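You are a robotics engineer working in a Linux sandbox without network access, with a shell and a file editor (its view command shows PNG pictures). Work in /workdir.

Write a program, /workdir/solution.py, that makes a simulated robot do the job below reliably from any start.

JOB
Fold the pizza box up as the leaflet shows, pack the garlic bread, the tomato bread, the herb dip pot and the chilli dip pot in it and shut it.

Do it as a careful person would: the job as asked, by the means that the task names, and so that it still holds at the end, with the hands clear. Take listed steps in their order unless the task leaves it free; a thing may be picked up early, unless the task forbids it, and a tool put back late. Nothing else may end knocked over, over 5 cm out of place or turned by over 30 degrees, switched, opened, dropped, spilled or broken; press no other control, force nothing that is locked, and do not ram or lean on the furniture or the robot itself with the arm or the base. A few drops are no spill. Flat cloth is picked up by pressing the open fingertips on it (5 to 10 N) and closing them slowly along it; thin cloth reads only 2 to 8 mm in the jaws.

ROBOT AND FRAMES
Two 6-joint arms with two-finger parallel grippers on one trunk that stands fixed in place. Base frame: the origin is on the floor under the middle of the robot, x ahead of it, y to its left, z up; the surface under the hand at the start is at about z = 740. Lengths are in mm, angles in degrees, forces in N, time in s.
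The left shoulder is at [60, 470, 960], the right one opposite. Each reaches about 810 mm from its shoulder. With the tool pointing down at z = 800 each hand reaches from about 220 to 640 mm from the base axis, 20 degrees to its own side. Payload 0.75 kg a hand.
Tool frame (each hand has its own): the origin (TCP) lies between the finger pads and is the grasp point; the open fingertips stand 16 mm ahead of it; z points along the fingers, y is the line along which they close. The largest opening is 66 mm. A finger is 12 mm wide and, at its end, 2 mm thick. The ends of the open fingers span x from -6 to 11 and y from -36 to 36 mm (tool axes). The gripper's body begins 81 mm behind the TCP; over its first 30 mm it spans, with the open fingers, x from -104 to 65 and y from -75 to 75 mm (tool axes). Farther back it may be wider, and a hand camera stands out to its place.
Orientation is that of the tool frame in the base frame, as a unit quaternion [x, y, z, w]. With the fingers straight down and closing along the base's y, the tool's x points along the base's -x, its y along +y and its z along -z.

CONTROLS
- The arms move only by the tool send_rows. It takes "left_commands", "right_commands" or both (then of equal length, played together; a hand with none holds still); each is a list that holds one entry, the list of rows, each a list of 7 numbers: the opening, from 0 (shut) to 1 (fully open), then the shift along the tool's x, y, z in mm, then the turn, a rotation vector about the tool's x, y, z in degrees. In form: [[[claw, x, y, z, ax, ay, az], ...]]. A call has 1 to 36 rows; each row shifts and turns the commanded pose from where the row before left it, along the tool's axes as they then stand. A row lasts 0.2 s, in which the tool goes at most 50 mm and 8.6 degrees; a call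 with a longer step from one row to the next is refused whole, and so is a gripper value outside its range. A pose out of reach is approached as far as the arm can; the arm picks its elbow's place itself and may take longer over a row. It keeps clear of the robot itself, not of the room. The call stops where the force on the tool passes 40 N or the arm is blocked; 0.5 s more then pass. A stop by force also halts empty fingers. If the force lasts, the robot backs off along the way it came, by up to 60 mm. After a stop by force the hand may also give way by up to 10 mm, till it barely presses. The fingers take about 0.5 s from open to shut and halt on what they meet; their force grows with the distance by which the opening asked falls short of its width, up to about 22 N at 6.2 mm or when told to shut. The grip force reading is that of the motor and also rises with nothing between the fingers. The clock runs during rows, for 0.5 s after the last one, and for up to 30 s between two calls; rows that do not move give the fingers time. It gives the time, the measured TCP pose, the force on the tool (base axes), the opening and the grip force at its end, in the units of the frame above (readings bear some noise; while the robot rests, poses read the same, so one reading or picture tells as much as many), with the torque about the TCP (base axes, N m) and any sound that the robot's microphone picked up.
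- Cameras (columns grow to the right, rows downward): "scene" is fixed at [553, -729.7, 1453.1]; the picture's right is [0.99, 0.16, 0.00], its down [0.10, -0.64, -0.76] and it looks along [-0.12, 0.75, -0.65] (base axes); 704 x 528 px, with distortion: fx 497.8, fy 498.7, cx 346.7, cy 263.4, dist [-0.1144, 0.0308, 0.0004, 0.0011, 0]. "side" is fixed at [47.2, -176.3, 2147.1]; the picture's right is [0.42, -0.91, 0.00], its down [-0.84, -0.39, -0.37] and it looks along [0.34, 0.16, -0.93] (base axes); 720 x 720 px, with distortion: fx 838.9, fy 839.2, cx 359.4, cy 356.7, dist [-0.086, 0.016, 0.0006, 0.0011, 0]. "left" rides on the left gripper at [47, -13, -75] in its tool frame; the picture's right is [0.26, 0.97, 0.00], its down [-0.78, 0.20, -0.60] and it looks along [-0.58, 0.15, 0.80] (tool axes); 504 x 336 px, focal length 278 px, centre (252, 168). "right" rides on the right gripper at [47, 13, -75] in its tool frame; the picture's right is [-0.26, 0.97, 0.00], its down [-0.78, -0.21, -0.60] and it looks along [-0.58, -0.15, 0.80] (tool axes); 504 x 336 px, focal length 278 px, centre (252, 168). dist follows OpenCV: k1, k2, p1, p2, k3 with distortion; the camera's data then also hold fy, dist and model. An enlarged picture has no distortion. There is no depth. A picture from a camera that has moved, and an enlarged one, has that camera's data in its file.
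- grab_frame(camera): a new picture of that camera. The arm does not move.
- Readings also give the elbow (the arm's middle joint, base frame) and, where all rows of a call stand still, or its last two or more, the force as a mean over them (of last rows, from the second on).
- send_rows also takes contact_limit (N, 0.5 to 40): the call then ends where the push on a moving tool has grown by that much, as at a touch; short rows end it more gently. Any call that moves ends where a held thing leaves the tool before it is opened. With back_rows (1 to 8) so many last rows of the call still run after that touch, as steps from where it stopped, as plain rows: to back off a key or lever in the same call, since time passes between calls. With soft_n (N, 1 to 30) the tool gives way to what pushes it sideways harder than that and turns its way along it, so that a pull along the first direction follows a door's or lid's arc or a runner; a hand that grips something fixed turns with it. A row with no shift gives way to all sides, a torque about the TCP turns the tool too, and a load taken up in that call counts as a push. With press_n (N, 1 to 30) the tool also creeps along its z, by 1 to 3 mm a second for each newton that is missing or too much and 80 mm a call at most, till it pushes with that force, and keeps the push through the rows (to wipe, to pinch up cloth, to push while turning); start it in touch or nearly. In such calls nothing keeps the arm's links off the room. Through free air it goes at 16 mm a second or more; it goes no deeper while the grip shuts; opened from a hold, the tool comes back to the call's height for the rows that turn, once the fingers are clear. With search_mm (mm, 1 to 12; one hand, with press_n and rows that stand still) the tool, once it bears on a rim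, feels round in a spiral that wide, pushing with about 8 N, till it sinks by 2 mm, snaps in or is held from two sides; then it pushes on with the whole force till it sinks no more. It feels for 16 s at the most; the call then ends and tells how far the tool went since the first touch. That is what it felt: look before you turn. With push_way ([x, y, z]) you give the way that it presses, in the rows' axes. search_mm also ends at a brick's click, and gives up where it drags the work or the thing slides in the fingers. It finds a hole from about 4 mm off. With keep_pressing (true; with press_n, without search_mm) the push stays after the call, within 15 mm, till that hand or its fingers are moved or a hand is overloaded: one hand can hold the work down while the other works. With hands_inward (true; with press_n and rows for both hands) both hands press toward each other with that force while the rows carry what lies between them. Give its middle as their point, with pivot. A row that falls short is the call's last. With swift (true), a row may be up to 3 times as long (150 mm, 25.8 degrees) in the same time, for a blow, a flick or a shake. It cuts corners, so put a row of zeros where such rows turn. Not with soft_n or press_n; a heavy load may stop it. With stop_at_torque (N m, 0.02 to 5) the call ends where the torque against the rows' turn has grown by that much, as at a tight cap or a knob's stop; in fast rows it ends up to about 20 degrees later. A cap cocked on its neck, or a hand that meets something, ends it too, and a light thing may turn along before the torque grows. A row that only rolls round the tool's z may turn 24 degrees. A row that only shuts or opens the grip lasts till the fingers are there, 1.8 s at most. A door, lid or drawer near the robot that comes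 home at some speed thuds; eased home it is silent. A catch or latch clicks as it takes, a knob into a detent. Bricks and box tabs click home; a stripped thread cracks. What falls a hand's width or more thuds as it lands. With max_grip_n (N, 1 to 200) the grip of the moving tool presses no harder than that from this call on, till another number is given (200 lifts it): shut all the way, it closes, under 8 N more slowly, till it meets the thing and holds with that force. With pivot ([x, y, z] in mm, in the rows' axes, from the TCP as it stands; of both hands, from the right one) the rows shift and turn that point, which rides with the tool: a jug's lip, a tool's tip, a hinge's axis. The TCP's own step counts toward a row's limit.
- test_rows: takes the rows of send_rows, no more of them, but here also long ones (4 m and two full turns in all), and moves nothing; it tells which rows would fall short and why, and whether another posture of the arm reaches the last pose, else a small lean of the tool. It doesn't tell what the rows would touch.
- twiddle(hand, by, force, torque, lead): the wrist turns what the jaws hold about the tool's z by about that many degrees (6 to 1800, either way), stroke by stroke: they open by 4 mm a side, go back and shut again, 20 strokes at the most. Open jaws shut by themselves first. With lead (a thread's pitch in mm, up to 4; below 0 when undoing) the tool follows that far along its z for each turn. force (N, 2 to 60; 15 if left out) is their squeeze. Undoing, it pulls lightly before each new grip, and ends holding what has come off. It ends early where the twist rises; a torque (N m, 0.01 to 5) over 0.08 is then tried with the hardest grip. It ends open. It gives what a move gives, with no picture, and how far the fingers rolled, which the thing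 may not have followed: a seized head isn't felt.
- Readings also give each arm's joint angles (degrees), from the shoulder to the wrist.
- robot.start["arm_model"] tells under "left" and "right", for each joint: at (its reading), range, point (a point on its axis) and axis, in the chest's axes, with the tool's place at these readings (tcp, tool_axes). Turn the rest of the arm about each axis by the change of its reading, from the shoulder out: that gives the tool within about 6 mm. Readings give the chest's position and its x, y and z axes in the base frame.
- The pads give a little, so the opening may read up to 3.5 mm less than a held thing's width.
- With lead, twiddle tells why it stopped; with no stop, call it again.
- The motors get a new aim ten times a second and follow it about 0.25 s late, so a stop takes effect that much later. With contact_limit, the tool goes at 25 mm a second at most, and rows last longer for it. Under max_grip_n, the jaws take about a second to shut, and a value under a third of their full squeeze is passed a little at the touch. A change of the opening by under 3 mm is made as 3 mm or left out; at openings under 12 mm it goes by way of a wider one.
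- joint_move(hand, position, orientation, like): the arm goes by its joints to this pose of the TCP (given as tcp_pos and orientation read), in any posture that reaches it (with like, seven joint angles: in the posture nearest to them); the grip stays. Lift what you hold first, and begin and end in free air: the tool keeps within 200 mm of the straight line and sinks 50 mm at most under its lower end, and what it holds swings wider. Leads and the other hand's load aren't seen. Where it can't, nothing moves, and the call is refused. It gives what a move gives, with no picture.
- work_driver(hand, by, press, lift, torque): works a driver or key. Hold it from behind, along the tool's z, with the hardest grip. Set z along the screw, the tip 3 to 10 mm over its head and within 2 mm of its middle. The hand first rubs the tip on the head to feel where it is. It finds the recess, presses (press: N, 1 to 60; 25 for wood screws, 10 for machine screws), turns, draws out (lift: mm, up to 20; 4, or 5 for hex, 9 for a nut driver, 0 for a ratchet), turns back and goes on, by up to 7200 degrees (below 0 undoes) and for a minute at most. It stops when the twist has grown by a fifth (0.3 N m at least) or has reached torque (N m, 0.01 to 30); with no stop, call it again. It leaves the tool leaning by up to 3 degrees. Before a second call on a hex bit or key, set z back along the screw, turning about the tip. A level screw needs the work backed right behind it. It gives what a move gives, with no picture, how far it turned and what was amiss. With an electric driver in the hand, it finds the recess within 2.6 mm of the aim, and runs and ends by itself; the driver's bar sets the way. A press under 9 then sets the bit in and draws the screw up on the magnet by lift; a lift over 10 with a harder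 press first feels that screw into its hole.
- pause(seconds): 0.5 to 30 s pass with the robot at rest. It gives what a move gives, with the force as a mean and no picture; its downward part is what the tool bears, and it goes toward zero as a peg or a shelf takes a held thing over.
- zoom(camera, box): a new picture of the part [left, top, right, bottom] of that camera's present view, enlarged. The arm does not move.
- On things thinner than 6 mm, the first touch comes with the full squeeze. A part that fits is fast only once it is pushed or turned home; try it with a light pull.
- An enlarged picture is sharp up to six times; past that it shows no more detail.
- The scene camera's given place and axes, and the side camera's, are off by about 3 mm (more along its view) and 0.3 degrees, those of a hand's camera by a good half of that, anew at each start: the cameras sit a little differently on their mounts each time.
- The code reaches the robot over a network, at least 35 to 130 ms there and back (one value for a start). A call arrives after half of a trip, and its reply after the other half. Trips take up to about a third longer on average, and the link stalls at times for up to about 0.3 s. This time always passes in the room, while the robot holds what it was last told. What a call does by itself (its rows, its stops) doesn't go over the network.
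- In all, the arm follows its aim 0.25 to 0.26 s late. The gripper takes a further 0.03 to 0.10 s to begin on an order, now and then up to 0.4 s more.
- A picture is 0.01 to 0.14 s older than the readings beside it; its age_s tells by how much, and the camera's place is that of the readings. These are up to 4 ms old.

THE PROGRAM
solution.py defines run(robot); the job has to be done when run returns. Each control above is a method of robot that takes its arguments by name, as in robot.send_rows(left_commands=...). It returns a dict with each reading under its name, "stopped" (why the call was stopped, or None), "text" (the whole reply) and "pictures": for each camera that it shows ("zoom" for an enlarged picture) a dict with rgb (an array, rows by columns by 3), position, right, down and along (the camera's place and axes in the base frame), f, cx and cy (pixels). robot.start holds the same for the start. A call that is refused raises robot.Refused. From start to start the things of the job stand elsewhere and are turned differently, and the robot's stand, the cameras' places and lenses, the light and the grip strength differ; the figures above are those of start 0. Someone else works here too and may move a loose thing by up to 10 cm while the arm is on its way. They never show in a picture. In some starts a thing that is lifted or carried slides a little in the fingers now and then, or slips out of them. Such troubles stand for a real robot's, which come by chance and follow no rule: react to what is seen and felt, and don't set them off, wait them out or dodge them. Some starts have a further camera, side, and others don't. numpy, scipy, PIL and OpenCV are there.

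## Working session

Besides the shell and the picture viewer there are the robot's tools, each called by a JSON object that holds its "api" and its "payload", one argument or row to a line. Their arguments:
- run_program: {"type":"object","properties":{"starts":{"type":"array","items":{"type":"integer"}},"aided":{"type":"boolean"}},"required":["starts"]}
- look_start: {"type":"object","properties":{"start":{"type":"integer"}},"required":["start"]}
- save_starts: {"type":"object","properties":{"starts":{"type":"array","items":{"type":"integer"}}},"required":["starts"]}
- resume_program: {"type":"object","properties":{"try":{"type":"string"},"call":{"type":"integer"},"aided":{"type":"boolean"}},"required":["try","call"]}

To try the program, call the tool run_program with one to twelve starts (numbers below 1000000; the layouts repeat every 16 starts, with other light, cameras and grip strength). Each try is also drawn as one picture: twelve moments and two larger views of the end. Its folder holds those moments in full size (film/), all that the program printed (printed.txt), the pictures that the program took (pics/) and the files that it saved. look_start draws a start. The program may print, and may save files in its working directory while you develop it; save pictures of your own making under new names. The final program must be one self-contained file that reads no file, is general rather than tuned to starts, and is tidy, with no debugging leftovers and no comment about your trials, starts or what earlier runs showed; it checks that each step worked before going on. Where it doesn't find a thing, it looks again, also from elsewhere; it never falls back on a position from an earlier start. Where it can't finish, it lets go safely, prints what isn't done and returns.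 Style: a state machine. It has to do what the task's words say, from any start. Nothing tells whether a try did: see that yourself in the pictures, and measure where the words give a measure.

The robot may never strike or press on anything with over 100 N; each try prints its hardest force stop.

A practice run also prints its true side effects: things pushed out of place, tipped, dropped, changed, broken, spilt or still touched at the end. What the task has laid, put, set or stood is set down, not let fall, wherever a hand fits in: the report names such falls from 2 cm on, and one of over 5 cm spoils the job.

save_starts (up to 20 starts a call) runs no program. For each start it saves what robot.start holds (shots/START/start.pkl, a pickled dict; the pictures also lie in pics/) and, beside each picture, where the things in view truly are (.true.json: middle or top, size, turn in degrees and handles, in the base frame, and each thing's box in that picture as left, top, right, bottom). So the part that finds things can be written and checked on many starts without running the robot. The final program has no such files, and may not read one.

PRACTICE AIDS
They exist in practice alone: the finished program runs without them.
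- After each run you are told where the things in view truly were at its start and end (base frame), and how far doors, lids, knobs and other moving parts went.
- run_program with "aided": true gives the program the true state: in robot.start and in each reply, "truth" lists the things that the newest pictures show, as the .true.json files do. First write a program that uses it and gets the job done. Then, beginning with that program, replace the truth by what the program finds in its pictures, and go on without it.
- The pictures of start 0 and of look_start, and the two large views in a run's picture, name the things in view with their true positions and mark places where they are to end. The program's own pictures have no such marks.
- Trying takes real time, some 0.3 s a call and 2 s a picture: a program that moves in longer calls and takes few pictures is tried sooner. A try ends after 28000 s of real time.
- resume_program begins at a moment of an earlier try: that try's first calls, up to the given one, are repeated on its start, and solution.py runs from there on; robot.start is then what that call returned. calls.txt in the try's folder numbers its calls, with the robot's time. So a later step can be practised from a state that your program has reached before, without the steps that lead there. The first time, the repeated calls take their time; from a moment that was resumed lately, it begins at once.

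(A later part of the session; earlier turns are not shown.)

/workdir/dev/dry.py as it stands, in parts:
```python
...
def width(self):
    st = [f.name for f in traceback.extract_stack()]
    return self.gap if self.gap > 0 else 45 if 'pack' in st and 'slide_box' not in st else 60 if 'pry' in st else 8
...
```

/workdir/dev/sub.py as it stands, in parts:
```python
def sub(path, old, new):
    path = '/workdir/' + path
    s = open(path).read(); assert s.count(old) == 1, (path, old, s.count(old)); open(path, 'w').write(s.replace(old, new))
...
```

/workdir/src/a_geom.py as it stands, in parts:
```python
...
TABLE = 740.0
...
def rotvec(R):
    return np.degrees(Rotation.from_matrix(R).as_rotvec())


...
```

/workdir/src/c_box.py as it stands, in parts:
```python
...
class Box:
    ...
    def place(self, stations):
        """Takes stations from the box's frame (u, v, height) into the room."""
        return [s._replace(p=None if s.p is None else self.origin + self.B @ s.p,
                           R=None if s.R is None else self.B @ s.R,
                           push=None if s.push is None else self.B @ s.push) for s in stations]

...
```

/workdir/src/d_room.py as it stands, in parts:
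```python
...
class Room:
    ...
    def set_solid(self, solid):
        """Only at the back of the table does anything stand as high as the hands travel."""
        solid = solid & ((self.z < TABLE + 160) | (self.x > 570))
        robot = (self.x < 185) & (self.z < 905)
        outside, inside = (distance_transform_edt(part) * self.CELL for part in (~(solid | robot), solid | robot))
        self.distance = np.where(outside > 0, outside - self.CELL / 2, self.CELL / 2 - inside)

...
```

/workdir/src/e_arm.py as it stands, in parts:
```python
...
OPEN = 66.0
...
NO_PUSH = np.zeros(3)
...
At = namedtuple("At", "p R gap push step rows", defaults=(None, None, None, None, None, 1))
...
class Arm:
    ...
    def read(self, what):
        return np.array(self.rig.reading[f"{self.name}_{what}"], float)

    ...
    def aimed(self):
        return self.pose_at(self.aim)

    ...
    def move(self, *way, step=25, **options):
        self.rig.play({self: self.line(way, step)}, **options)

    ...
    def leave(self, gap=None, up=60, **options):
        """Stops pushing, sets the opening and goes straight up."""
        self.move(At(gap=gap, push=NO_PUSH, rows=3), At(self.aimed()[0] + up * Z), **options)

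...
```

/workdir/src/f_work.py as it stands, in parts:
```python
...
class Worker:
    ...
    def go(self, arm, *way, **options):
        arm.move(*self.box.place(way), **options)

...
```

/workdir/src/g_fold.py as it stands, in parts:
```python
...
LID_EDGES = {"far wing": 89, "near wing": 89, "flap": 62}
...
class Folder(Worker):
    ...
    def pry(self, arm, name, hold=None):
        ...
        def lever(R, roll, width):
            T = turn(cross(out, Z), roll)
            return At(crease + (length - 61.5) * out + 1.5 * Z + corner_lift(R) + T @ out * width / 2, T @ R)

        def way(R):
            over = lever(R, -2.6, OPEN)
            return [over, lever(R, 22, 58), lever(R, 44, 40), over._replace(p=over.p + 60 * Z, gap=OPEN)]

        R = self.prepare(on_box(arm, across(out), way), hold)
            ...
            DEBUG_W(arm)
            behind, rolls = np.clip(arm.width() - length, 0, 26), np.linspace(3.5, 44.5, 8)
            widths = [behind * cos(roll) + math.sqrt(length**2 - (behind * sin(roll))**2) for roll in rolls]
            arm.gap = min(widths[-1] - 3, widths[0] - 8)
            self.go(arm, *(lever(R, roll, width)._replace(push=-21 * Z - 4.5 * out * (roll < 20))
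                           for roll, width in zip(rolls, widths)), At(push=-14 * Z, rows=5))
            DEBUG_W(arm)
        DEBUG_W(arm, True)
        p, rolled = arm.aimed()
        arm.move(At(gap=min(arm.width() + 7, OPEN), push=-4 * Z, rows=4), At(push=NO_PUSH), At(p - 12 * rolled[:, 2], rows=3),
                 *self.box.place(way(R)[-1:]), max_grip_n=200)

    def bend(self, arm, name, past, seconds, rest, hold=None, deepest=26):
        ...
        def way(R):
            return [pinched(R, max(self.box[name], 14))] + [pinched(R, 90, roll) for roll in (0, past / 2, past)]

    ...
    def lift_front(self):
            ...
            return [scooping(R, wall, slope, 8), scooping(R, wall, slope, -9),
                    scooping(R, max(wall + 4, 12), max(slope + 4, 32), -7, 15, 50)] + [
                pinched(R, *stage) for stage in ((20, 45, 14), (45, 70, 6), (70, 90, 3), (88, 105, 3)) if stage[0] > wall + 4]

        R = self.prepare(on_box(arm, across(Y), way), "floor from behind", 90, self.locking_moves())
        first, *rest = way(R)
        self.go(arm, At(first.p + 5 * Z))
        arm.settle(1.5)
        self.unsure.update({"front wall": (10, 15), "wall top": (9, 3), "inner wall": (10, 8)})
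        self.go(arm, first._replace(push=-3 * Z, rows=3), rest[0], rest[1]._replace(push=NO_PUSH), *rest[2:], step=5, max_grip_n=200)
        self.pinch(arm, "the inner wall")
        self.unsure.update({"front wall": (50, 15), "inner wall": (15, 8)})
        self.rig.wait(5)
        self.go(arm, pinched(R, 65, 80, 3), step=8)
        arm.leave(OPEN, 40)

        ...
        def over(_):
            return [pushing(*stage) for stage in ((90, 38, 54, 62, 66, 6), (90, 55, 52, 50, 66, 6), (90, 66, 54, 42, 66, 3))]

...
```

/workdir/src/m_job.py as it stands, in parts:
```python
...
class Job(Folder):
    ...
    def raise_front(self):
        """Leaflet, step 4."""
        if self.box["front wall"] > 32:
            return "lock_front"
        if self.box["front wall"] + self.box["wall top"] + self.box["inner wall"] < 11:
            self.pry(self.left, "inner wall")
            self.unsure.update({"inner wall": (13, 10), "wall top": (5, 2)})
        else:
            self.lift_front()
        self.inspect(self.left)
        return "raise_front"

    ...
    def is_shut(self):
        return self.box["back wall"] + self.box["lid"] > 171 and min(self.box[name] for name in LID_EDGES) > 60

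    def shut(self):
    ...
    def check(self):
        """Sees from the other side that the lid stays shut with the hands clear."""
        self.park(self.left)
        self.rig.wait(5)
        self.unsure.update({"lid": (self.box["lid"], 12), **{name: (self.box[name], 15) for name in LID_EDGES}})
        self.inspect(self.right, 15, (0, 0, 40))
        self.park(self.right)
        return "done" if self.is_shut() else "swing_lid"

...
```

```bash
cd /workdir && cat src/d_room.py src/e_arm.py; cat exp/z4.py; cat dev/why.py; ls /tmp/ex1.py
```

```text
# ------------------------------------------------------ the things to be packed

# Length, width and height, and the place in the box.
THINGS = {"garlic bread": (vec(89, 48, 20), (35, 28)), "tomato bread": (vec(89, 48, 20), (-35, 28)),
          "herb dip pot": (vec(53, 53, 22), (35, -49)), "chilli dip pot": (vec(53, 53, 22), (-35, -49))}


class Thing(namedtuple("Thing", "name x y yaw score")):
    """A bread or a pot where it was seen. A bread's length lies along `yaw`."""

    @property
    def is_bread(self):
        return "bread" in self.name

    @property
    def p(self):
        return vec(self.x, self.y, TABLE)

    def ring(self, z, scale=1.0):
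        a = np.linspace(0, 2 * math.pi, 28, endpoint=False)
        round_ = np.column_stack([np.cos(a), np.sin(a), 0 * a])
        shape = np.sign(round_) * np.abs(round_)**(0.75 if self.is_bread else 1) * THINGS[self.name][0] / 2
        return self.p + z * Z + scale * shape @ rz(math.radians(self.yaw)).T


def strange(view, box):
    """Up to 1 where a picture shows something that is neither table nor card, -1 on those, 0 on the robot."""
    chroma = np.log((view.smooth[..., ::2] + 8) / (view.smooth[..., 1:2] + 8))
    coloured = np.maximum(view.card, (chroma < -0.12).all(-1))
    pale = np.clip((view.smooth.min(-1) - 130) / 60, 0, 1)
    result = np.maximum(coloured, 0.7 * pale) * (1 - view.table) - view.table
    on_box = cv2.dilate(view.mask(box.polygons()), np.ones((5, 5))) > 0
    if (on_box & (view.card > 0.5)).sum() > 200:
        plain = on_box & (view.card > 0.5)
        off = chroma - np.median(chroma[plain], 0)
        deeper, other = off @ [0.8, -0.6], off @ [0.6, 0.8]
        lit = view.light > np.median(view.light[plain]) - 0.25
        odd = np.maximum(np.maximum(np.abs(other) / 0.09, -deeper / 0.18), deeper / np.where(lit, 0.16, 0.4))
        result = np.where(on_box, np.clip(3 * (odd - 1), -1, 1) * (1 - view.table) * (1 - view.hidden), result)
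    return result.astype(np.float32)


def search_thing(views, box, name, around, reach, taken):
    """The best match for a thing's shape within `reach` of a place, other than the things `taken`."""
    mm, n = 3.0, int(reach / 3) + 24
    corner, shape = around[:2] - n * mm, (2 * n + 1, 2 * n + 1)
    maps = [strange(view, box) for view in views]
    tops = np.array([view.from_above(m, corner, shape, mm, TABLE + 20) for view, m in zip(views, maps)])
    evidence = (tops.sum(0) / np.maximum(np.abs(tops).sum(0), 0.7)).astype(np.float32)
    places = corner + mm * np.indices(shape).transpose(1, 2, 0)
    allowed = np.linalg.norm(places - around[:2], axis=-1) <= reach
    for other in taken:
        allowed &= np.linalg.norm(places - other.p[:2], axis=-1) > 42
    best = Thing(name, *around[:2], 0, -1)
    for yaw in range(0, 180, 10) if best.is_bread else [0]:
        inner = np.zeros((47, 47), np.uint8)
        cv2.fillPoly(inner, [np.round(Thing(name, 0, 0, yaw, 0).ring(0)[:, 1::-1] / mm + 23).astype(np.int32)], 1)
        rim = cv2.dilate(inner, cv2.getStructuringElement(cv2.MORPH_ELLIPSE, (11, 11))) - inner
        kernel = (inner / inner.sum() - rim / rim.sum()).astype(np.float32) / 2
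        score = np.where(allowed, cv2.filter2D(evidence, -1, kernel, borderType=cv2.BORDER_CONSTANT), -1)
        at = np.unravel_index(np.argmax(score), shape)
        if score[at] > best.score:
            best = Thing(name, *places[at], yaw, score[at])

    def covered(x):
        thing, total = best._replace(x=x[0], y=x[1], yaw=x[2]), 0
        body = np.r_[thing.ring(THINGS[name][0][2], 0.97), thing.ring(2, 0.97 if thing.is_bread else 0.82)]
        for view, m in zip(views, maps):
            if view.depth(body).min() > 20:
                mask = np.zeros(m.shape, np.uint8)
                cv2.fillConvexPoly(mask, cv2.convexHull(((view.project(body) - 0.5) * 16).astype(np.int32)), 1, shift=4)
                total += m[mask > 0].sum()
        return total - 0.5 * ((x - best[1:4])**2).sum()

    return Thing(name, *climb(covered, vec(*best[1:4]), [X, Y, 2 * Z][:2 + best.is_bread], 4, 0.5), best.score)


def redness(views, thing):
    """How much more red than green the top of a thing looks."""
    values = []
    for view in views:
        q = view.project(np.concatenate([thing.ring(20, scale) for scale in (0.3, 0.55, 0.8)]))
        red, green = (sample(view.smooth[..., c], q) + 8 for c in (0, 1))
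        values += np.log(red / green)[(sample(view.hidden, q, 0, 1) == 0) & (sample(view.table, q) < 0.5)].tolist()
    return np.mean(values) if values else 0.0


def search_things(views, box):
    """Finds four things on the table. The longer two are the breads, and colour tells the rest."""
    names, spots = list(THINGS), []
    for _ in names:
        spots.append(max((search_thing(views, box, name, vec(500, y), 330, spots) for name in names[::2] for y in (330, -160)),
                         key=lambda thing: thing.score))
    matches = sorted(([search_thing(views, box, name, spot.p, 20, []) for name in names[::2]] for spot in spots),
                     key=lambda match: match[1].score - match[0].score)
    found = [thing for kind in (0, 1) for thing in sorted((match[kind] for match in matches[2 * kind:2 * kind + 2]),
                                                          key=lambda thing: redness(views, thing))]
    return [thing._replace(name=name) for name, thing in zip(names, found)]


# ------------------------------------------------------------------ the room

class Room:
    """What stands in the hands' way. A place is free once the table has been seen through it."""

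    CORNER, SHAPE, CELL = vec(100, -700, TABLE), (80, 140, 42), 10.0

    def __init__(self):
        self.x, self.y, self.z = self.CORNER[:, None, None, None] + self.CELL * np.indices(self.SHAPE)
        self.free = np.zeros(self.SHAPE, bool)
        self.blue = np.zeros(self.SHAPE[:2], bool)
        self.things = {}
        self.edge = None
        self.set_solid((self.x > 590 + 0.35 * (self.z - TABLE)) | (self.y < -340))

    def set_solid(self, solid):
        """Only at the back of the table does anything stand as high as the hands travel."""
        solid = solid & ((self.z < TABLE + 160) | (self.x > 570))
        robot = (self.x < 185) & (self.z < 905)
        outside, inside = (distance_transform_edt(part) * self.CELL for part in (~(solid | robot), solid | robot))
        self.distance = np.where(outside > 0, outside - self.CELL / 2, self.CELL / 2 - inside)

    def carve(self, view, box):
        through = cv2.erode(np.maximum(view.table, view.card * view.mask(box.polygons())), np.ones((3, 3)))
        self.blue |= view.from_above(view.table, self.CORNER, self.SHAPE[:2], self.CELL, TABLE) > 0.9
        for k, z in enumerate(self.z[0, 0]):
            if z < view.p[2] - 30:
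                self.free[..., k] |= view.from_above(through, self.CORNER, self.SHAPE[:2], self.CELL, z) > 0.9

    def build(self):
        """What is not free and stands on the table is solid. It may lean away from the robot."""
        rows = self.blue.sum(0) > 8
        self.edge = np.percentile(self.x[self.blue.argmax(0), 0, 0][rows], 25) - self.CELL / 2
        floor = ~self.free[..., 0] & (self.x[..., 0] > self.edge + 25)
        for thing in self.things.values():
            floor &= np.hypot(self.x[..., 0] - thing.x, self.y[..., 0] - thing.y) > THINGS[thing.name][0][0] / 2 + 28
        solid = np.zeros(self.SHAPE, bool)
        solid[..., 0] = cv2.morphologyEx(floor.astype(np.uint8), cv2.MORPH_OPEN, np.ones((3, 3)))
        for k in range(1, self.SHAPE[2]):
            solid[..., k] = ~self.free[..., k] & (solid[..., k - 1] | np.roll(solid[..., k - 1], k % 2, 0))
        self.set_solid(solid)

    def clearance(self, P, radii=0.0, but=None):
        """The least distance of some balls from what stands in the room, but for one of the things."""
        least = (map_coordinates(self.distance, ((P - self.CORNER) / self.CELL).T, order=1, mode="nearest") - radii).min()
        for thing in self.things.values():
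            if thing.name != but and np.abs(P - thing.p).max(1).min() < 130:
                least = min(least, (cdist(P, thing.ring(12, 0.8)).min(1) - radii).min() - 8)
        return least


# ---------------------------------------------------------------------- arms

OPEN = 66.0
TIP = vec(3, 0, 14)
NO_PUSH = np.zeros(3)
# A station: place, axes, opening, push, and the longest step and the fewest rows on the way there.
At = namedtuple("At", "p R gap push step rows", defaults=(None, None, None, None, None, 1))
FINGER_EDGES = np.array([
    [(7.2, -33.5, 18.53), (-3.77, -33.5, 19.04), Y], [(8.81, 33.5, 14.93), (-1.34, 33.5, 14.91), -Y],
    [(-3.94, -33.6, 16.75), (-9.79, -35, -5.29), Y], [(-1.85, 33.6, 13.43), (-8.19, 35, -6.59), -Y],
    [(5.89, -35.5, 21.54), (11.73, -42, -1.56), X], [(9.28, 34, 13.21), (16.03, 38, -11.88), X]])
# The hand as balls (place from the fingertips, radius): first the shut fingers, then the body.
HAND_BALLS = np.array([(0, s * y, z, r) for s in (1, -1) for y, z, r in ((2, -4, 5), (4, -20, 9), (7, -42, 15), (9, -68, 22))]
                      + [(2, -55, -104, 24), (2, 0, -104, 25), (2, 55, -104, 24), (47, 0, -100, 27),
                         (-50, 0, -135, 27), (-97, 0, -135, 29), (0, 0, -150, 35), (0, 0, -205, 40)], float)
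FINGERS = 8
RADII = np.r_[HAND_BALLS[:, 3], [36] * 5]


class Arm:
    """One arm. Its poses are those of the point midway between the fingertips, as they truly stand."""

    def __init__(self, rig, name):
        self.rig, self.name = rig, name
        self.side = 1 if name == "left" else -1
        self.shoulder = vec(*rig.reading["chest position"]) + rig.reading["arm_model"][name]["point"][1]
        self.error = np.zeros(len(ERROR_SPREAD))
        self.mount = np.zeros(3)
        self.aim = self.lead = self.joints()
        self.sent = self.read_pose()
        self.heading, self.trim = np.zeros(6), np.zeros(6)
        self.gap, self.push = OPEN, NO_PUSH

    def read(self, what):
        return np.array(self.rig.reading[f"{self.name}_{what}"], float)

    def width(self):
        return float(self.read("gripper_width"))

    def read_pose(self):
        return self.read("tcp_pos"), Rotation.from_quat(self.read("orientation")).as_matrix()

    def joints(self):
        rough = np.radians(np.delete(self.read("joint angles"), 2)) * MIRROR[self.name]
        fine = inverse(self.shoulder, *self.read_pose(), rough)
        return fine if fine is not None and np.abs(fine - rough).max() < 0.02 else rough

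    def pose_at(self, q):
        p, R = forward(self.shoulder, q, self.error)
        return p + R @ TIP, R

    def pose(self):
        return self.pose_at(self.joints())

    def aimed(self):
        return self.pose_at(self.aim)

    def balls(self, q, gap):
        """The middles of the balls that stand for hand and forearm."""
        elbow, wrist, tcp, R, _ = links(self.shoulder, q, self.error)
        hand = HAND_BALLS[:, :3] + TIP
        hand[:FINGERS, 1] += np.sign(hand[:FINGERS, 1]) * gap / 2
        return np.r_[tcp + hand @ R.T, wrist + np.outer([0.2, 0.4, 0.6, 0.8, 1], elbow - wrist)]

    def solve(self, p, R, like=None, rounds=3):
        """The joint readings at which the fingertips stand at a pose, or None if there are none."""
        offsets = np.radians(self.error[:6])
        q = vec(0, 0, 0, 0, 1, 0) if like is None else like
        tcp, flange = p - R @ TIP, R @ from_rotvec(self.error[18:]).T
        for i in range(rounds):
            tcp = tcp + p - self.pose_at(q)[0] if i else tcp
            q = inverse(self.shoulder, tcp, flange, q + offsets)
            if q is None:
                return None
            q = q - offsets
        return q if np.all(q > LOW + 0.03) and np.all(q < HIGH - 0.03) else None

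    def command_for(self, q, push=NO_PUSH):
        """The pose to ask for so that the joints come to q in spite of weight and friction."""
        give = give_way(self.shoulder, q, push)
        lead = q + give
        self.heading = np.where(np.abs(lead - self.lead) > 2e-4, np.sign(lead - self.lead), self.heading)
        self.heading[1:3] = np.where(np.abs(give) > 0.003, np.sign(give), self.heading)[1:3]
        self.aim, self.lead, self.push = q, lead, push
        sag, friction = sag_and_friction(self.shoulder, q)
        return forward(self.shoulder, lead - sag + friction * self.heading + self.trim)

    def rows_to(self, q, gap, push):
        p, R = self.command_for(q, push)
        p0, R0 = self.sent
        w = rotvec(R0.T @ R)
        n = int(max(np.linalg.norm(p - p0) / 49, np.linalg.norm(w) / 8.5)) + 1
        self.sent, self.gap = (p, R), gap
        return [[float(np.clip(gap / OPEN, 0, 1)), *((R0 @ from_rotvec(w * i / n)).T @ (p - p0) / n).tolist(),
                 *(w / n).tolist()] for i in range(n)]

    def line(self, way, step=25, start=None):
        """Joint readings, openings and pushes along straight lines through a list of stations."""
        (q, gap, push), path = start or (self.aim, self.gap, self.push), []
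        p0, R0 = self.pose_at(q)
        for station in way:
            p, R, end_gap, end_push = (old if new is None else new for old, new in zip((p0, R0, gap, push), station))
            w = rotvec(R0.T @ R)
            n = int(max(np.linalg.norm(p - p0) / (station.step or step), np.linalg.norm(w) / 6,
                        np.linalg.norm(end_push - push) / 8, station.rows - 1)) + 1
            for t in np.arange(1, n + 1) / n:
                q = self.solve(p0 + t * (p - p0), R0 @ from_rotvec(t * w), q)
                if q is None:
                    raise Trouble(f"the {self.name} arm cannot reach {np.round(p)}")
                path.append((q, gap + t * (end_gap - gap), push + t * (end_push - push)))
            p0, R0, gap, push = p, R, end_gap, end_push
        return path

    def sweep(self, start, q, gap, pace=1.0):
        """The same along a straight line in the joints."""
        poses = [self.pose_at(start + t * (q - start)) for t in np.linspace(0, 1, 9)]
        length = sum(max(np.linalg.norm(b[0] - a[0]) / 36, np.linalg.norm(rotvec(a[1].T @ b[1])) / 7)
                     for a, b in zip(poses, poses[1:]))
        n = int(length / pace) + 2
        return [(start + t * (q - start), gap, NO_PUSH) for t in np.arange(1, n + 1) / n]

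    def move(self, *way, step=25, **options):
        self.rig.play({self: self.line(way, step)}, **options)

    def grip(self, gap, rows=1, **options):
        self.rig.play({self: [(self.aim, gap, self.push)] * rows}, **options)

    def leave(self, gap=None, up=60, **options):
        """Stops pushing, sets the opening and goes straight up."""
        self.move(At(gap=gap, push=NO_PUSH, rows=3), At(self.aimed()[0] + up * Z), **options)

    def settle(self, within=0.8):
        """Takes out what is left between the aim and the readings. The hand must be free."""
        for _ in range(3):
            miss = self.aim - self.joints()
            if np.linalg.norm(self.pose()[0] - self.aimed()[0]) < within:
                break
            matters = np.abs(miss) > np.radians([0.04, 0.04, 0.06, 0.12, 0.12, 0.5])
            self.heading = np.where(matters, np.sign(miss), self.heading)
            self.trim = np.clip(self.trim + 0.8 * miss * matters, -0.012, 0.012)
            self.grip(self.gap)

    def is_astray(self):
        """Whether a free hand stands somewhere else than it was sent."""
        (p, R), (aim, aimed_axes) = self.pose(), self.aimed()
        return np.linalg.norm(p - aim) > 15 or np.linalg.norm(rotvec(R @ aimed_axes.T)) > 3.5

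    def resync(self):
        """After a stop the commanded pose is not known: sets it anew where the hand stands."""
        self.aim = self.lead = self.joints()
        self.heading, self.trim = np.zeros(6), np.zeros(6)
        self.sent = p, R = self.command_for(self.aim)
        try:
            self.rig.call("joint_move", hand=self.name, position=p.tolist(),
                          orientation=Rotation.from_matrix(R).as_quat().tolist(),
                          like=np.insert(np.degrees(self.aim * MIRROR[self.name]), 2, 0).tolist())
        except self.rig.robot.Refused:
            self.sent = self.read_pose()

    def shot(self):
        """A picture from the hand's camera, with the camera's place in the tool's frame, and the joints."""
        view = View(self.rig.call("grab_frame", camera=self.name)["pictures"][self.name])
        p, R = self.read_pose()
        view.doubt = vec(0.4, 0.4, 1.2)
        return view.placed(R.T @ (view.p - p), R.T @ view.R), self.joints()

    def in_room(self, view, q):
        p, R = forward(self.shoulder, q, self.error)
        return view.placed(p + R @ (view.p + self.mount), R @ view.R)

    def view(self):
        return self.in_room(*self.shot())

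    def find_mount(self, views):
        """Measures where the camera sits from the outline of the open fingers in its pictures."""
        mirror = vec(1, self.side, 1)
        t = np.linspace(0.12, 0.88, 10)[:, None]
        P = np.concatenate([a + t * (b - a) for a, b, _ in FINGER_EDGES]) * mirror
        along = np.repeat([unit(b - a) for a, b, _ in FINGER_EDGES], len(t), 0) * mirror
        out = np.repeat(FINGER_EDGES[:, 2], len(t), 0) * mirror
        bright = np.percentile([v.rgb.max(-1) for v in views], 70, axis=0).astype(np.float32)
        dark = -cv2.GaussianBlur(bright, (0, 0), 0.7)
        view = views[0].placed(np.mean([v.p for v in views], 0), views[0].R)
        x = np.zeros(3)
        for reach in (18, 10, 5, 3):
            q, n = view.placed(view.p + x, view.R).normals(P, along, out)
            offset, found = steepest(*falls(dark, np.zeros(dark.shape), q, n, reach), 15)
            hits = q + offset[:, None] * n
            for _ in range(4):
                r, J = jacobian(lambda x: ((view.placed(view.p + x, view.R).project(P) - hits) * n).sum(1), x)
                w = found / (1 + (4 * r / reach)**2)
                x = x - np.linalg.solve(J.T @ (J * w[:, None]) + 0.05 * np.eye(3), J.T @ (w * r))
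        self.mount = x

    def calibrate(self, shots, blank):
        """Fits the arm's build errors to pictures of the flat blank. Returns how many pictures agree."""
        self.find_mount([view for view, _ in shots])
        for reaches, spread in (((45, 32, 22, 14, 8, 5, 3), (12, 5)), ((20, 12, 6, 3), (8, 2.5)), ((6, 3, 3), (6, 1.5))):
            sightings = []
            for view, q in shots:
                tcp, R = forward(self.shoulder, q, self.error)
                x, information, count = fit_camera(self.in_room(view, q), blank, tcp, reaches, spread)
                if count > 28:
                    doubt = np.linalg.inv(information + 1e-4 * np.eye(6)) + np.diag(np.repeat([0.35, 0.1], 3)**2)
                    weight = np.linalg.cholesky(np.linalg.inv(doubt)).T
                    sightings.append((q, tcp + x[:3], from_rotvec(x[3:]) @ R, weight))
            if not sightings:
                return 0

            def misfit(e):
                poses = [forward(self.shoulder, q, e) for q, *_ in sightings]
                return np.concatenate([weight @ np.r_[p - tcp, rotvec(R @ seen.T)]
                                       for (p, R), (_, tcp, seen, weight) in zip(poses, sightings)] + [e / ERROR_SPREAD])

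            fit = least_squares(misfit, self.error, loss="soft_l1", max_nfev=25)
            self.error = fit.x
        misses = np.linalg.norm(fit.fun[:6 * len(sightings)].reshape(-1, 6), axis=1)
        DEBUG(self.name, "calib", misses, self.error, self.mount)
        return int((misses < 5).sum())


def fit_camera(view, box, about, reaches, spread):
    """Shifts and turns a camera about a point till the box's outline fits its picture.

    Returns the correction, its information matrix and how many edge points fit."""
    x, prior = np.zeros(6), np.diag(1 / np.repeat(spread, 3)**2)
    for reach in reaches:
        seen = view.moved(x, about)
        edges = box.edges(seen)
        offset, found = find_edges(seen, edges, reach)
        found &= edges.outer
        P, n, hits = edges.P[found], edges.n[found], (edges.q + offset[:, None] * edges.n)[found]
        for _ in range(4):
            r, J = jacobian(lambda x: ((view.moved(x, about).project(P) - hits) * n).sum(1), x)
            w = 1 / (1 + (6 * r / reach)**2)**2 / (0.17 * reach)**2
            information = J.T @ (J * w[:, None])
            x = x - np.linalg.solve(information + prior, J.T @ (w * r) + prior @ x)
    return x, information, int((np.abs(r) < 0.8).sum())


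class Rig:
    """The robot: its newest readings and its two arms."""

    def __init__(self, robot):
        self.robot, self.reading = robot, robot.start
        self.clicks = 0
        self.left, self.right = self.arms = [Arm(self, name) for name in HANDS]

    def call(self, control, **arguments):
        reply = getattr(self.robot, control)(**arguments)
        if "left_tcp_pos" in reply:
            self.reading = reply
        lines = reply["text"].split("\n")
        self.clicks += sum(line.count("click") for line in lines if line.startswith("heard"))
        cut_short = reply.get("stopped") or "".join(line for line in lines if "out of reach" in line)
        if cut_short and control != "joint_move":
            for arm in self.arms:
                arm.gap = arm.gap if arm.gap == 0 else arm.width()
                arm.resync()
            raise Stopped(cut_short)
        return reply

    def wait(self, seconds):
        self.call("pause", seconds=seconds)

    def play(self, paths, **options):
        """Plays joint paths of one arm or both."""
        rows = {arm: [] for arm in paths}
        for i in range(max(map(len, paths.values()))):
            parts = {arm: arm.rows_to(*path[min(i, len(path) - 1)]) for arm, path in paths.items()}
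            for arm, part in parts.items():
                rows[arm] += part + [[part[-1][0]] + [0.0] * 6] * (max(map(len, parts.values())) - len(part))
        for i in range(0, max(map(len, rows.values())), 36):
            self.call("send_rows", **{f"{arm.name}_commands": [r[i:i + 36]] for arm, r in rows.items()}, **options)


def exp(self):
    arm, out = self.left, -X
    self.rig.n = 75
    for a in self.rig.arms:
        a.aim = a.lead = a.joints(); a.gap = a.width(); a.sent = a.read_pose()
    P = (-100, 30, 10)
    arm.resync()
    arm.move(At(gap=58, rows=4), max_grip_n=200)
    p, R = arm.aimed()
    o = self.box.B @ out; ax = cross(o, Z)
    s = np.sign(R[:, 1] @ o)
    tip = p - s * R[:, 1] * 29
    def rolled(a, up=0): return At(tip + turn(ax, -a) @ (p - tip) + up * Z, turn(ax, -a) @ R)
    def stuck(tag):
        tell(self, tag, arm, P, 45, ('scene',)); return _true(self.rig)['base'] > 0.5
    arm.move(rolled(0, 8)); stuck('up')
    arm.move(rolled(0), *(rolled(a) for a in (10, 20, 30)), rolled(30, 8))
    if not stuck('unrolled'): return
    arm.move(rolled(30))
    self.hold('floor from behind')
    for up in (5, 10, 15, 20, 30, 45):
        arm.move(rolled(30, up))
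        if not stuck(f'up {up}') and up >= 10: break
DEV.update(exp=exp, resume=('102_start9', 60))
# EXTRA for dry.py: prints what limits each chosen posture
_pf = Worker.posture_for
def limits(self, move, posture, box, with_other=True):
    arm = move.arm; q = None; worst = {}
    surface, others = box.surface(), self.other_balls(arm)
    for st in move.way(posture, box):
        q = arm.solve(st.p, st.R, q, rounds=2)
        if q is None: return 'unreachable'
        b = arm.balls(q, OPEN if st.gap is None else st.gap)
        d = dict(low=np.degrees((q - LOW).min()), high=np.degrees((HIGH - q).min()), q5=np.degrees(q[4] - 0.09), elbow=np.degrees(0.8 * (q[2] - 0.4)),
                 room=self.room.clearance(b, RADII, move.but) + 3, table=(b[:, 2] - RADII - TABLE)[FINGERS:].min() + 3,
                 box=(cdist(b[move.shun:], surface).min(1) - RADII[move.shun:]).min() + 3)
        if others is not None: d['other'] = (cdist(b, others) - RADII - RADII[:, None]).min() + 3
        for k, v in d.items(): worst[k] = min(worst.get(k, 99), v)
    return ' '.join(f'{k} {v:.0f}' for k, v in worst.items() if v < 15)
def posture_for(self, move):
    try: p = _pf(self, move)
    except Trouble:
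        c = self.choose(move, self.box, None)
        print('   NO ROOM; without other:', c is not NO_CHOICE and limits(self, move, c.posture, self.box)); raise
    s = limits(self, move, p, self.box)
    if s: print('     limits', traceback.extract_stack()[-3].name, traceback.extract_stack()[-4].name, s)
    return p
Worker.posture_for = posture_for
_arr = Worker.arrange
def arrange(self, moves, inset, hold=None):
    try: _arr(self, moves, inset, hold)
    except NoRoom:
        print('NOROOM edge', self.room.edge, 'inset', inset, hold)
        for x in max(self.room.edge + inset + 4, 375) + vec(0, 45):
            for y in (65, 110, 155, 200, 245):
                box = self.box.at(x, y, 0); s = f'{x} {y} slide {self.can_slide(box)}'
                for m in ([self.hold_move(hold)] if hold else []) + list(moves):
                    c = self.choose(m, box, None)
                    s += ' | ' + ('ok ' + limits(self, m, c.posture, box) if c is not NO_CHOICE else 'NO ' + '; '.join(limits(self, m, p, box) for _, p in m.options[:2]))
                print(s)
        raise
Worker.arrange = arrange
/tmp/ex1.py
```

```bash
cd /workdir && cat > /tmp/e1.py <<'EOF'
exec(open('dev/sub.py').read())
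G, F, D, M = 'src/g_fold.py', 'src/f_work.py', 'src/d_room.py', 'src/m_job.py'
sub(G, '''        p, rolled = arm.aimed()
        arm.move(At(gap=min(arm.width() + 7, OPEN), push=-4 * Z, rows=4), At(push=NO_PUSH), At(p - 12 * rolled[:, 2], rows=3),
                 *self.box.place(way(R)[-1:]), max_grip_n=200)
''', '''        # The pressing fingertip digs into the card, and comes out of it as the hand rolls back.
        rolled = np.linalg.norm(rotvec(arm.aimed()[1] @ (self.box.B @ R).T))
        self.go(arm, At(gap=min(arm.width() + 8, OPEN), push=-4 * Z, rows=4),
                *(lever(R, roll, OPEN)._replace(gap=OPEN, push=NO_PUSH, rows=3) for roll in (30, 12) if roll < rolled), max_grip_n=200)
        arm.leave(OPEN)
''')
sub(G, '''            over = lever(R, -2.6, OPEN)
            return [over, lever(R, 22, 58), lever(R, 44, 40), over._replace(p=over.p + 60 * Z, gap=OPEN)]
''', '''            last = lever(R, 12, OPEN)
            return [lever(R, -2.6, OPEN), lever(R, 22, 58), lever(R, 44, 40), last._replace(p=last.p + 60 * Z)]
''')
sub(D, '''        self.set_solid((self.x > 590 + 0.35 * (self.z - TABLE)) | (self.y < -340))
''', '''        self.set_solid((self.x > 590 + 0.35 * (self.z - TABLE)) | (self.y < -340) & (self.z < TABLE + 160))
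''')
sub(M, '''        return self.box["back wall"] + self.box["lid"] > 171 and min(self.box[name] for name in LID_EDGES) > 60
''', '''        """The lid springs open unless wings and flap are inside."""
        return self.box["back wall"] + self.box["lid"] > 171
''')
sub(M, '''        self.unsure.update({"lid": (self.box["lid"], 12), **{name: (self.box[name], 15) for name in LID_EDGES}})
''', '''        self.unsure.update({"back wall": (self.box["back wall"], 5), "lid": (self.box["lid"], 12)})
''')
sub(G, '''{"front wall": (10, 15), "wall top": (9, 3), "inner wall": (10, 8)}''', '''{"front wall": (10, 15), "wall top": (15, 5), "inner wall": (6, 6)}''')
sub(G, '''        self.unsure.update({"front wall": (50, 15), "inner wall": (15, 8)})
''', '''        self.unsure["front wall"] = (50, 15)
''')
sub(M, '''{"inner wall": (13, 10), "wall top": (5, 2)}''', '''{"inner wall": (4, 6), "wall top": (11, 7)}''')
EOF
python3 /tmp/e1.py; cat /tmp/ex1.py; cat dev/dry.py; grep -n "WT" runs/102_start*/log.txt | grep -v "snap\|rolled\|squeezed\|pressed\|dragged\|opened\|tuck" | cut -c1-200 | head -50
```

```text
def exp(self):
    Arm.shot = lambda self: None
    self.room = Room()
    for arm in self.rig.arms: arm.error = np.zeros(len(ERROR_SPREAD)); arm.aim = self.home_joints(arm)
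    _sw = Worker.swing
    for x, y, yaw in ((458.6, 140.4, -3), (448.5, 138.5, 3.6), (366, 99, -7), (488, 186, 4), (445, 60, -33), (484, 86, -25), (387, 186, -5), (411, 154, -20), (370, 60, 5), (490, 60, 5)):
        self.box = Box.flat(x, y, yaw)
        for arm in self.rig.arms:
            try: print(x, y, yaw, arm.name, len(self.calibration_shots(arm)))
            except Trouble as e:
                print(x, y, yaw, e, np.degrees(arm.aim), arm.aimed()[0]); 
                obstacles = (self.box.surface(), self.other_balls(arm))
                top = self.above(arm, *arm.aimed(), 265, arm.aim)
                for q, _, _ in arm.sweep(top[1], self.home_joints(arm), OPEN, 1.3)[::2]:
                    b = arm.balls(q, OPEN); d = map_coordinates(self.room.distance, ((b - Room.CORNER) / 10).T, order=1, mode='nearest') - RADII
                    print('  ', arm.pose_at(q)[0], round(self.clearance(arm, q, OPEN, obstacles)), d.argmin(), b[d.argmin()])
                arm.aim = self.home_joints(arm)
DEV['exp'] = exp
"""dry run of the planning from a saved state: dry.py run call [until]"""
import sys, os, glob, time
os.makedirs('/tmp/dry', exist_ok=True); os.chdir('/tmp/dry')
__name__ = 'devmod'
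for f in sorted(glob.glob('/workdir/src/*.py')) + ['/workdir/dev/dev.py']: exec(compile(open(f).read(), f, 'exec'))
def print(*a, **k): builtins.print(*a)
DEV.update(resume=(sys.argv[1], int(sys.argv[2])), until=(sys.argv[3:] or [None])[0], max_trouble=0)
class Robot:
    class Refused(Exception): pass
    start = dict(time_s=0)
def call(self, control, **kw):
    self.n += 1
    if control == 'send_rows':
        for k, v in kw.items():
            if k.endswith('commands'):
                rows = np.array(v[0]); assert len(rows) <= 36 and np.linalg.norm(rows[:, 1:4], axis=1).max() <= 50 and np.linalg.norm(rows[:, 4:], axis=1).max() <= 8.6
        self.reading['time_s'] += 0.2 * len(rows) + 0.5
    return dict(stopped=None, text='')
Rig.call = call
Arm.joints = lambda self: self.aim
def width(self):
    st = [f.name for f in traceback.extract_stack()]
    return self.gap if self.gap > 0 else 45 if 'pack' in st and 'slide_box' not in st else 60 if 'pry' in st else 8
Arm.width = width
Arm.read = lambda self, what: np.zeros(3)
def look(self, arm, leeway=4):
    self.rig.n += 1; self.box = self.box.folded({k: v[0] for k, v in self.unsure.items()}); self.unsure = {}
Worker.look = look
Job.find_thing = lambda self, *a: 0
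_tabs = Folder.press_tabs_home
Folder.press_tabs_home = lambda self: _tabs(self) or self.unsure.update({"front wall": (88, 4), "wall top": (82, 4), "inner wall": (98, 6)})
DEBUG_TELL = DEBUG_SNAP = DEBUG_MISS = DEBUG_W = lambda *a: None
def DEBUG_STATE(job, state):
    print(f"== {state} @{job.rig.n} t={job.rig.reading['time_s']:.0f} cpu={time.time() - DEV['t0']:.0f}", job.box.state[:3])
    if state == DEV['until']: raise _Halt
if os.environ.get('EXTRA'): exec(open(os.environ['EXTRA']).read())
run(Robot())
runs/102_start12/log.txt:79:  look 295 l 0.98/170 [394.6 121.9  -0.2] err [-7.4 -6.1 -0.2] WT 6/15 IW 10/-1
runs/102_start12/log.txt:82:  look 297 l 0.93/38 [395.1 120.5   0.1] err [-6.9 -7.5  0.1] WT 5/15 IW 10/-1
runs/102_start12/log.txt:83:  look 303 l 0.98/171 [392.9  49.3   0.1] err [-6.1 -6.7  0.1] WT 6/15 IW 10/-1
runs/102_start12/log.txt:84:  look 308 l 1.00/38 [392.9  50.4   0.1] err [-6.1 -5.6  0.1] WT 7/15 IW 10/-1
runs/102_start12/log.txt:86:  look 319 l 0.95/113 [392.4  48.9   0.2] err [-6.6 -7.1  0.2] FW 50 WT 9/18 IW 13/2
runs/102_start12/log.txt:89:  look 321 l 0.84/32 [391.3  50.3   0.5] err [-7.7 -5.7  0.5] WT 7/18 IW 11/2
runs/102_start12/log.txt:96:  look 348 l 0.97/122 [395.6  45.5  -0.4] err [-6.4 -7.5  0.6] FW 85/89 WT 91/87 IW 101/92
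runs/102_start13/log.txt:95:  look 348 l 0.98/190 [401.4  93.9  -0.3] err [-0.6 -3.1 -0.3] WT 6/10 IW 4/0
runs/102_start13/log.txt:99:  look 364 l 0.98/177 [403.   78.   -0.5] err [-1.  -3.  -0.5] WT 6/20 IW 17/1
runs/102_start13/log.txt:101:  look 369 l 1.00/35 [404.   80.3  -0.6] err [-1.  -1.7 -0.6] WT 7/20 IW 17/1
runs/102_start13/log.txt:103:  look 379 l 0.95/117 [402.4  79.7  -0. ] err [-1.6 -3.3 -0. ] FW 50 WT 9/22 IW 15/1
runs/102_start13/log.txt:106:  look 381 l 1.00/37 [402.3  80.4   0. ] err [-1.7 -2.6  0. ] WT 8/22 IW 14/1
runs/102_start13/log.txt:114:  look 408 l 0.96/127 [406.2  75.2  -0.3] err [-1.8 -4.8 -0.3] FW 85/89 WT 84/88 IW 99/91
runs/102_start3/log.txt:72:  look 289 l 0.98/181 [377.3 195.1   0.7] err [ 2.3  3.1 -0.3] WT 6/2 IW 11/14
runs/102_start3/log.txt:79:  look 314 l 0.94/111 [380.9 108.2   0.4] err [1.9 2.2 0.4] FW 48 WT 9/5 IW 15/16
runs/102_start3/log.txt:90:  look 348 * 0.97/717 [403.5 101.7   8.6] err [ 1.5  1.7 -0.4] FW 52 WT 24/34 IW 82/72
runs/102_start3/log.txt:93:  look 350 l 0.98/53 [405.  100.    8.9] err [ 3.   0.  -0.1] WT 25/34 IW 83/72
runs/102_start3/log.txt:94:  look 354 r 0.91/40 [402.9 101.6   8.7] err [ 0.9  1.6 -0.3] WT 25/34 IW 83/72
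runs/102_start3/log.txt:95:  look 362 l 0.97/148 [375.4 109.3   2.5] err [ 2.4  2.3 -0.5] WT 24/34 IW 82/72
runs/102_start3/log.txt:96:  look 367 l 0.96/26 [374.8 109.7   2.3] err [ 1.8  2.7 -0.7] WT 24/34 IW 82/72
runs/102_start3/log.txt:104:  look 396 * 0.98/640 [385.4  88.5  -2.6] err [ 1.4  2.5 -0.6] FW 24 WT 40 IW 40/9
runs/102_start3/log.txt:106:  look 400 l 0.97/35 [386.3  90.2  -2.5] err [ 1.3  3.2 -0.5] WT 39/67 IW 39/9
runs/102_start3/log.txt:117:  look 425 l 0.89/17 [389.7  89.   -4.6] err [-7.3 12.   1.4] FW 36/23 WT 38/92 IW 45/5
runs/102_start3/log.txt:130:  look 479 l 0.68/96 [422.9  34.4  -3.4] err [ 0.9  3.4 -0.4] nW 86/39 FW 17/18 WT 82/74 IW 103/-2
runs/102_start3/log.txt:132:  look 484 l 0.95/36 [422.6  34.4  -3.3] err [-0.4  3.4 -0.3] nW 86/39 WT 81/74 IW 102/-2
runs/102_start3/log.txt:143:  look 509 l 0.67/16 [422.9  24.9  -6.8] err [-15.1   8.9   1.2] nW 86/39 FW 36/23 WT 23/91 IW 56/4
runs/102_start7/log.txt:80:  look 295 l 0.98/200 [387.3 116.   -1.2] err [-1.7 -1.  -0.2] WT 6/14 IW 14/1
runs/102_start7/log.txt:82:  look 300 l 1.00/46 [388.3 115.9  -1. ] err [ 0.3 -1.1 -0. ] WT 6/14 IW 13/1
runs/102_start7/log.txt:84:  look 311 l 0.73/117 [385.8 114.1  -0.8] err [-1.2 -2.9  0.2] FW 51 WT 0/18 IW 15/5
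runs/102_start7/log.txt:87:  look 313 l 0.15/4 [386.1 114.   -1. ] err [-0.9 -3.   0. ] WT 0/18 IW 15/5
runs/102_start7/log.txt:91:  look 329 * 0.92/673 [385.6 114.8  -1.1] err [-1.4 -2.2 -0.1] WT 3/17 IW 18/5
runs/102_start7/log.txt:93:  look 333 l 0.62/25 [385.  115.7  -0.8] err [-2.  -1.3  0.2] WT 3/17 IW 17/5
runs/102_start7/log.txt:101:  look 360 l 0.74/133 [388.  111.3  -1.5] err [-2.  -2.7  0.5] FW 87/89 WT 90/86 IW 99/94
```

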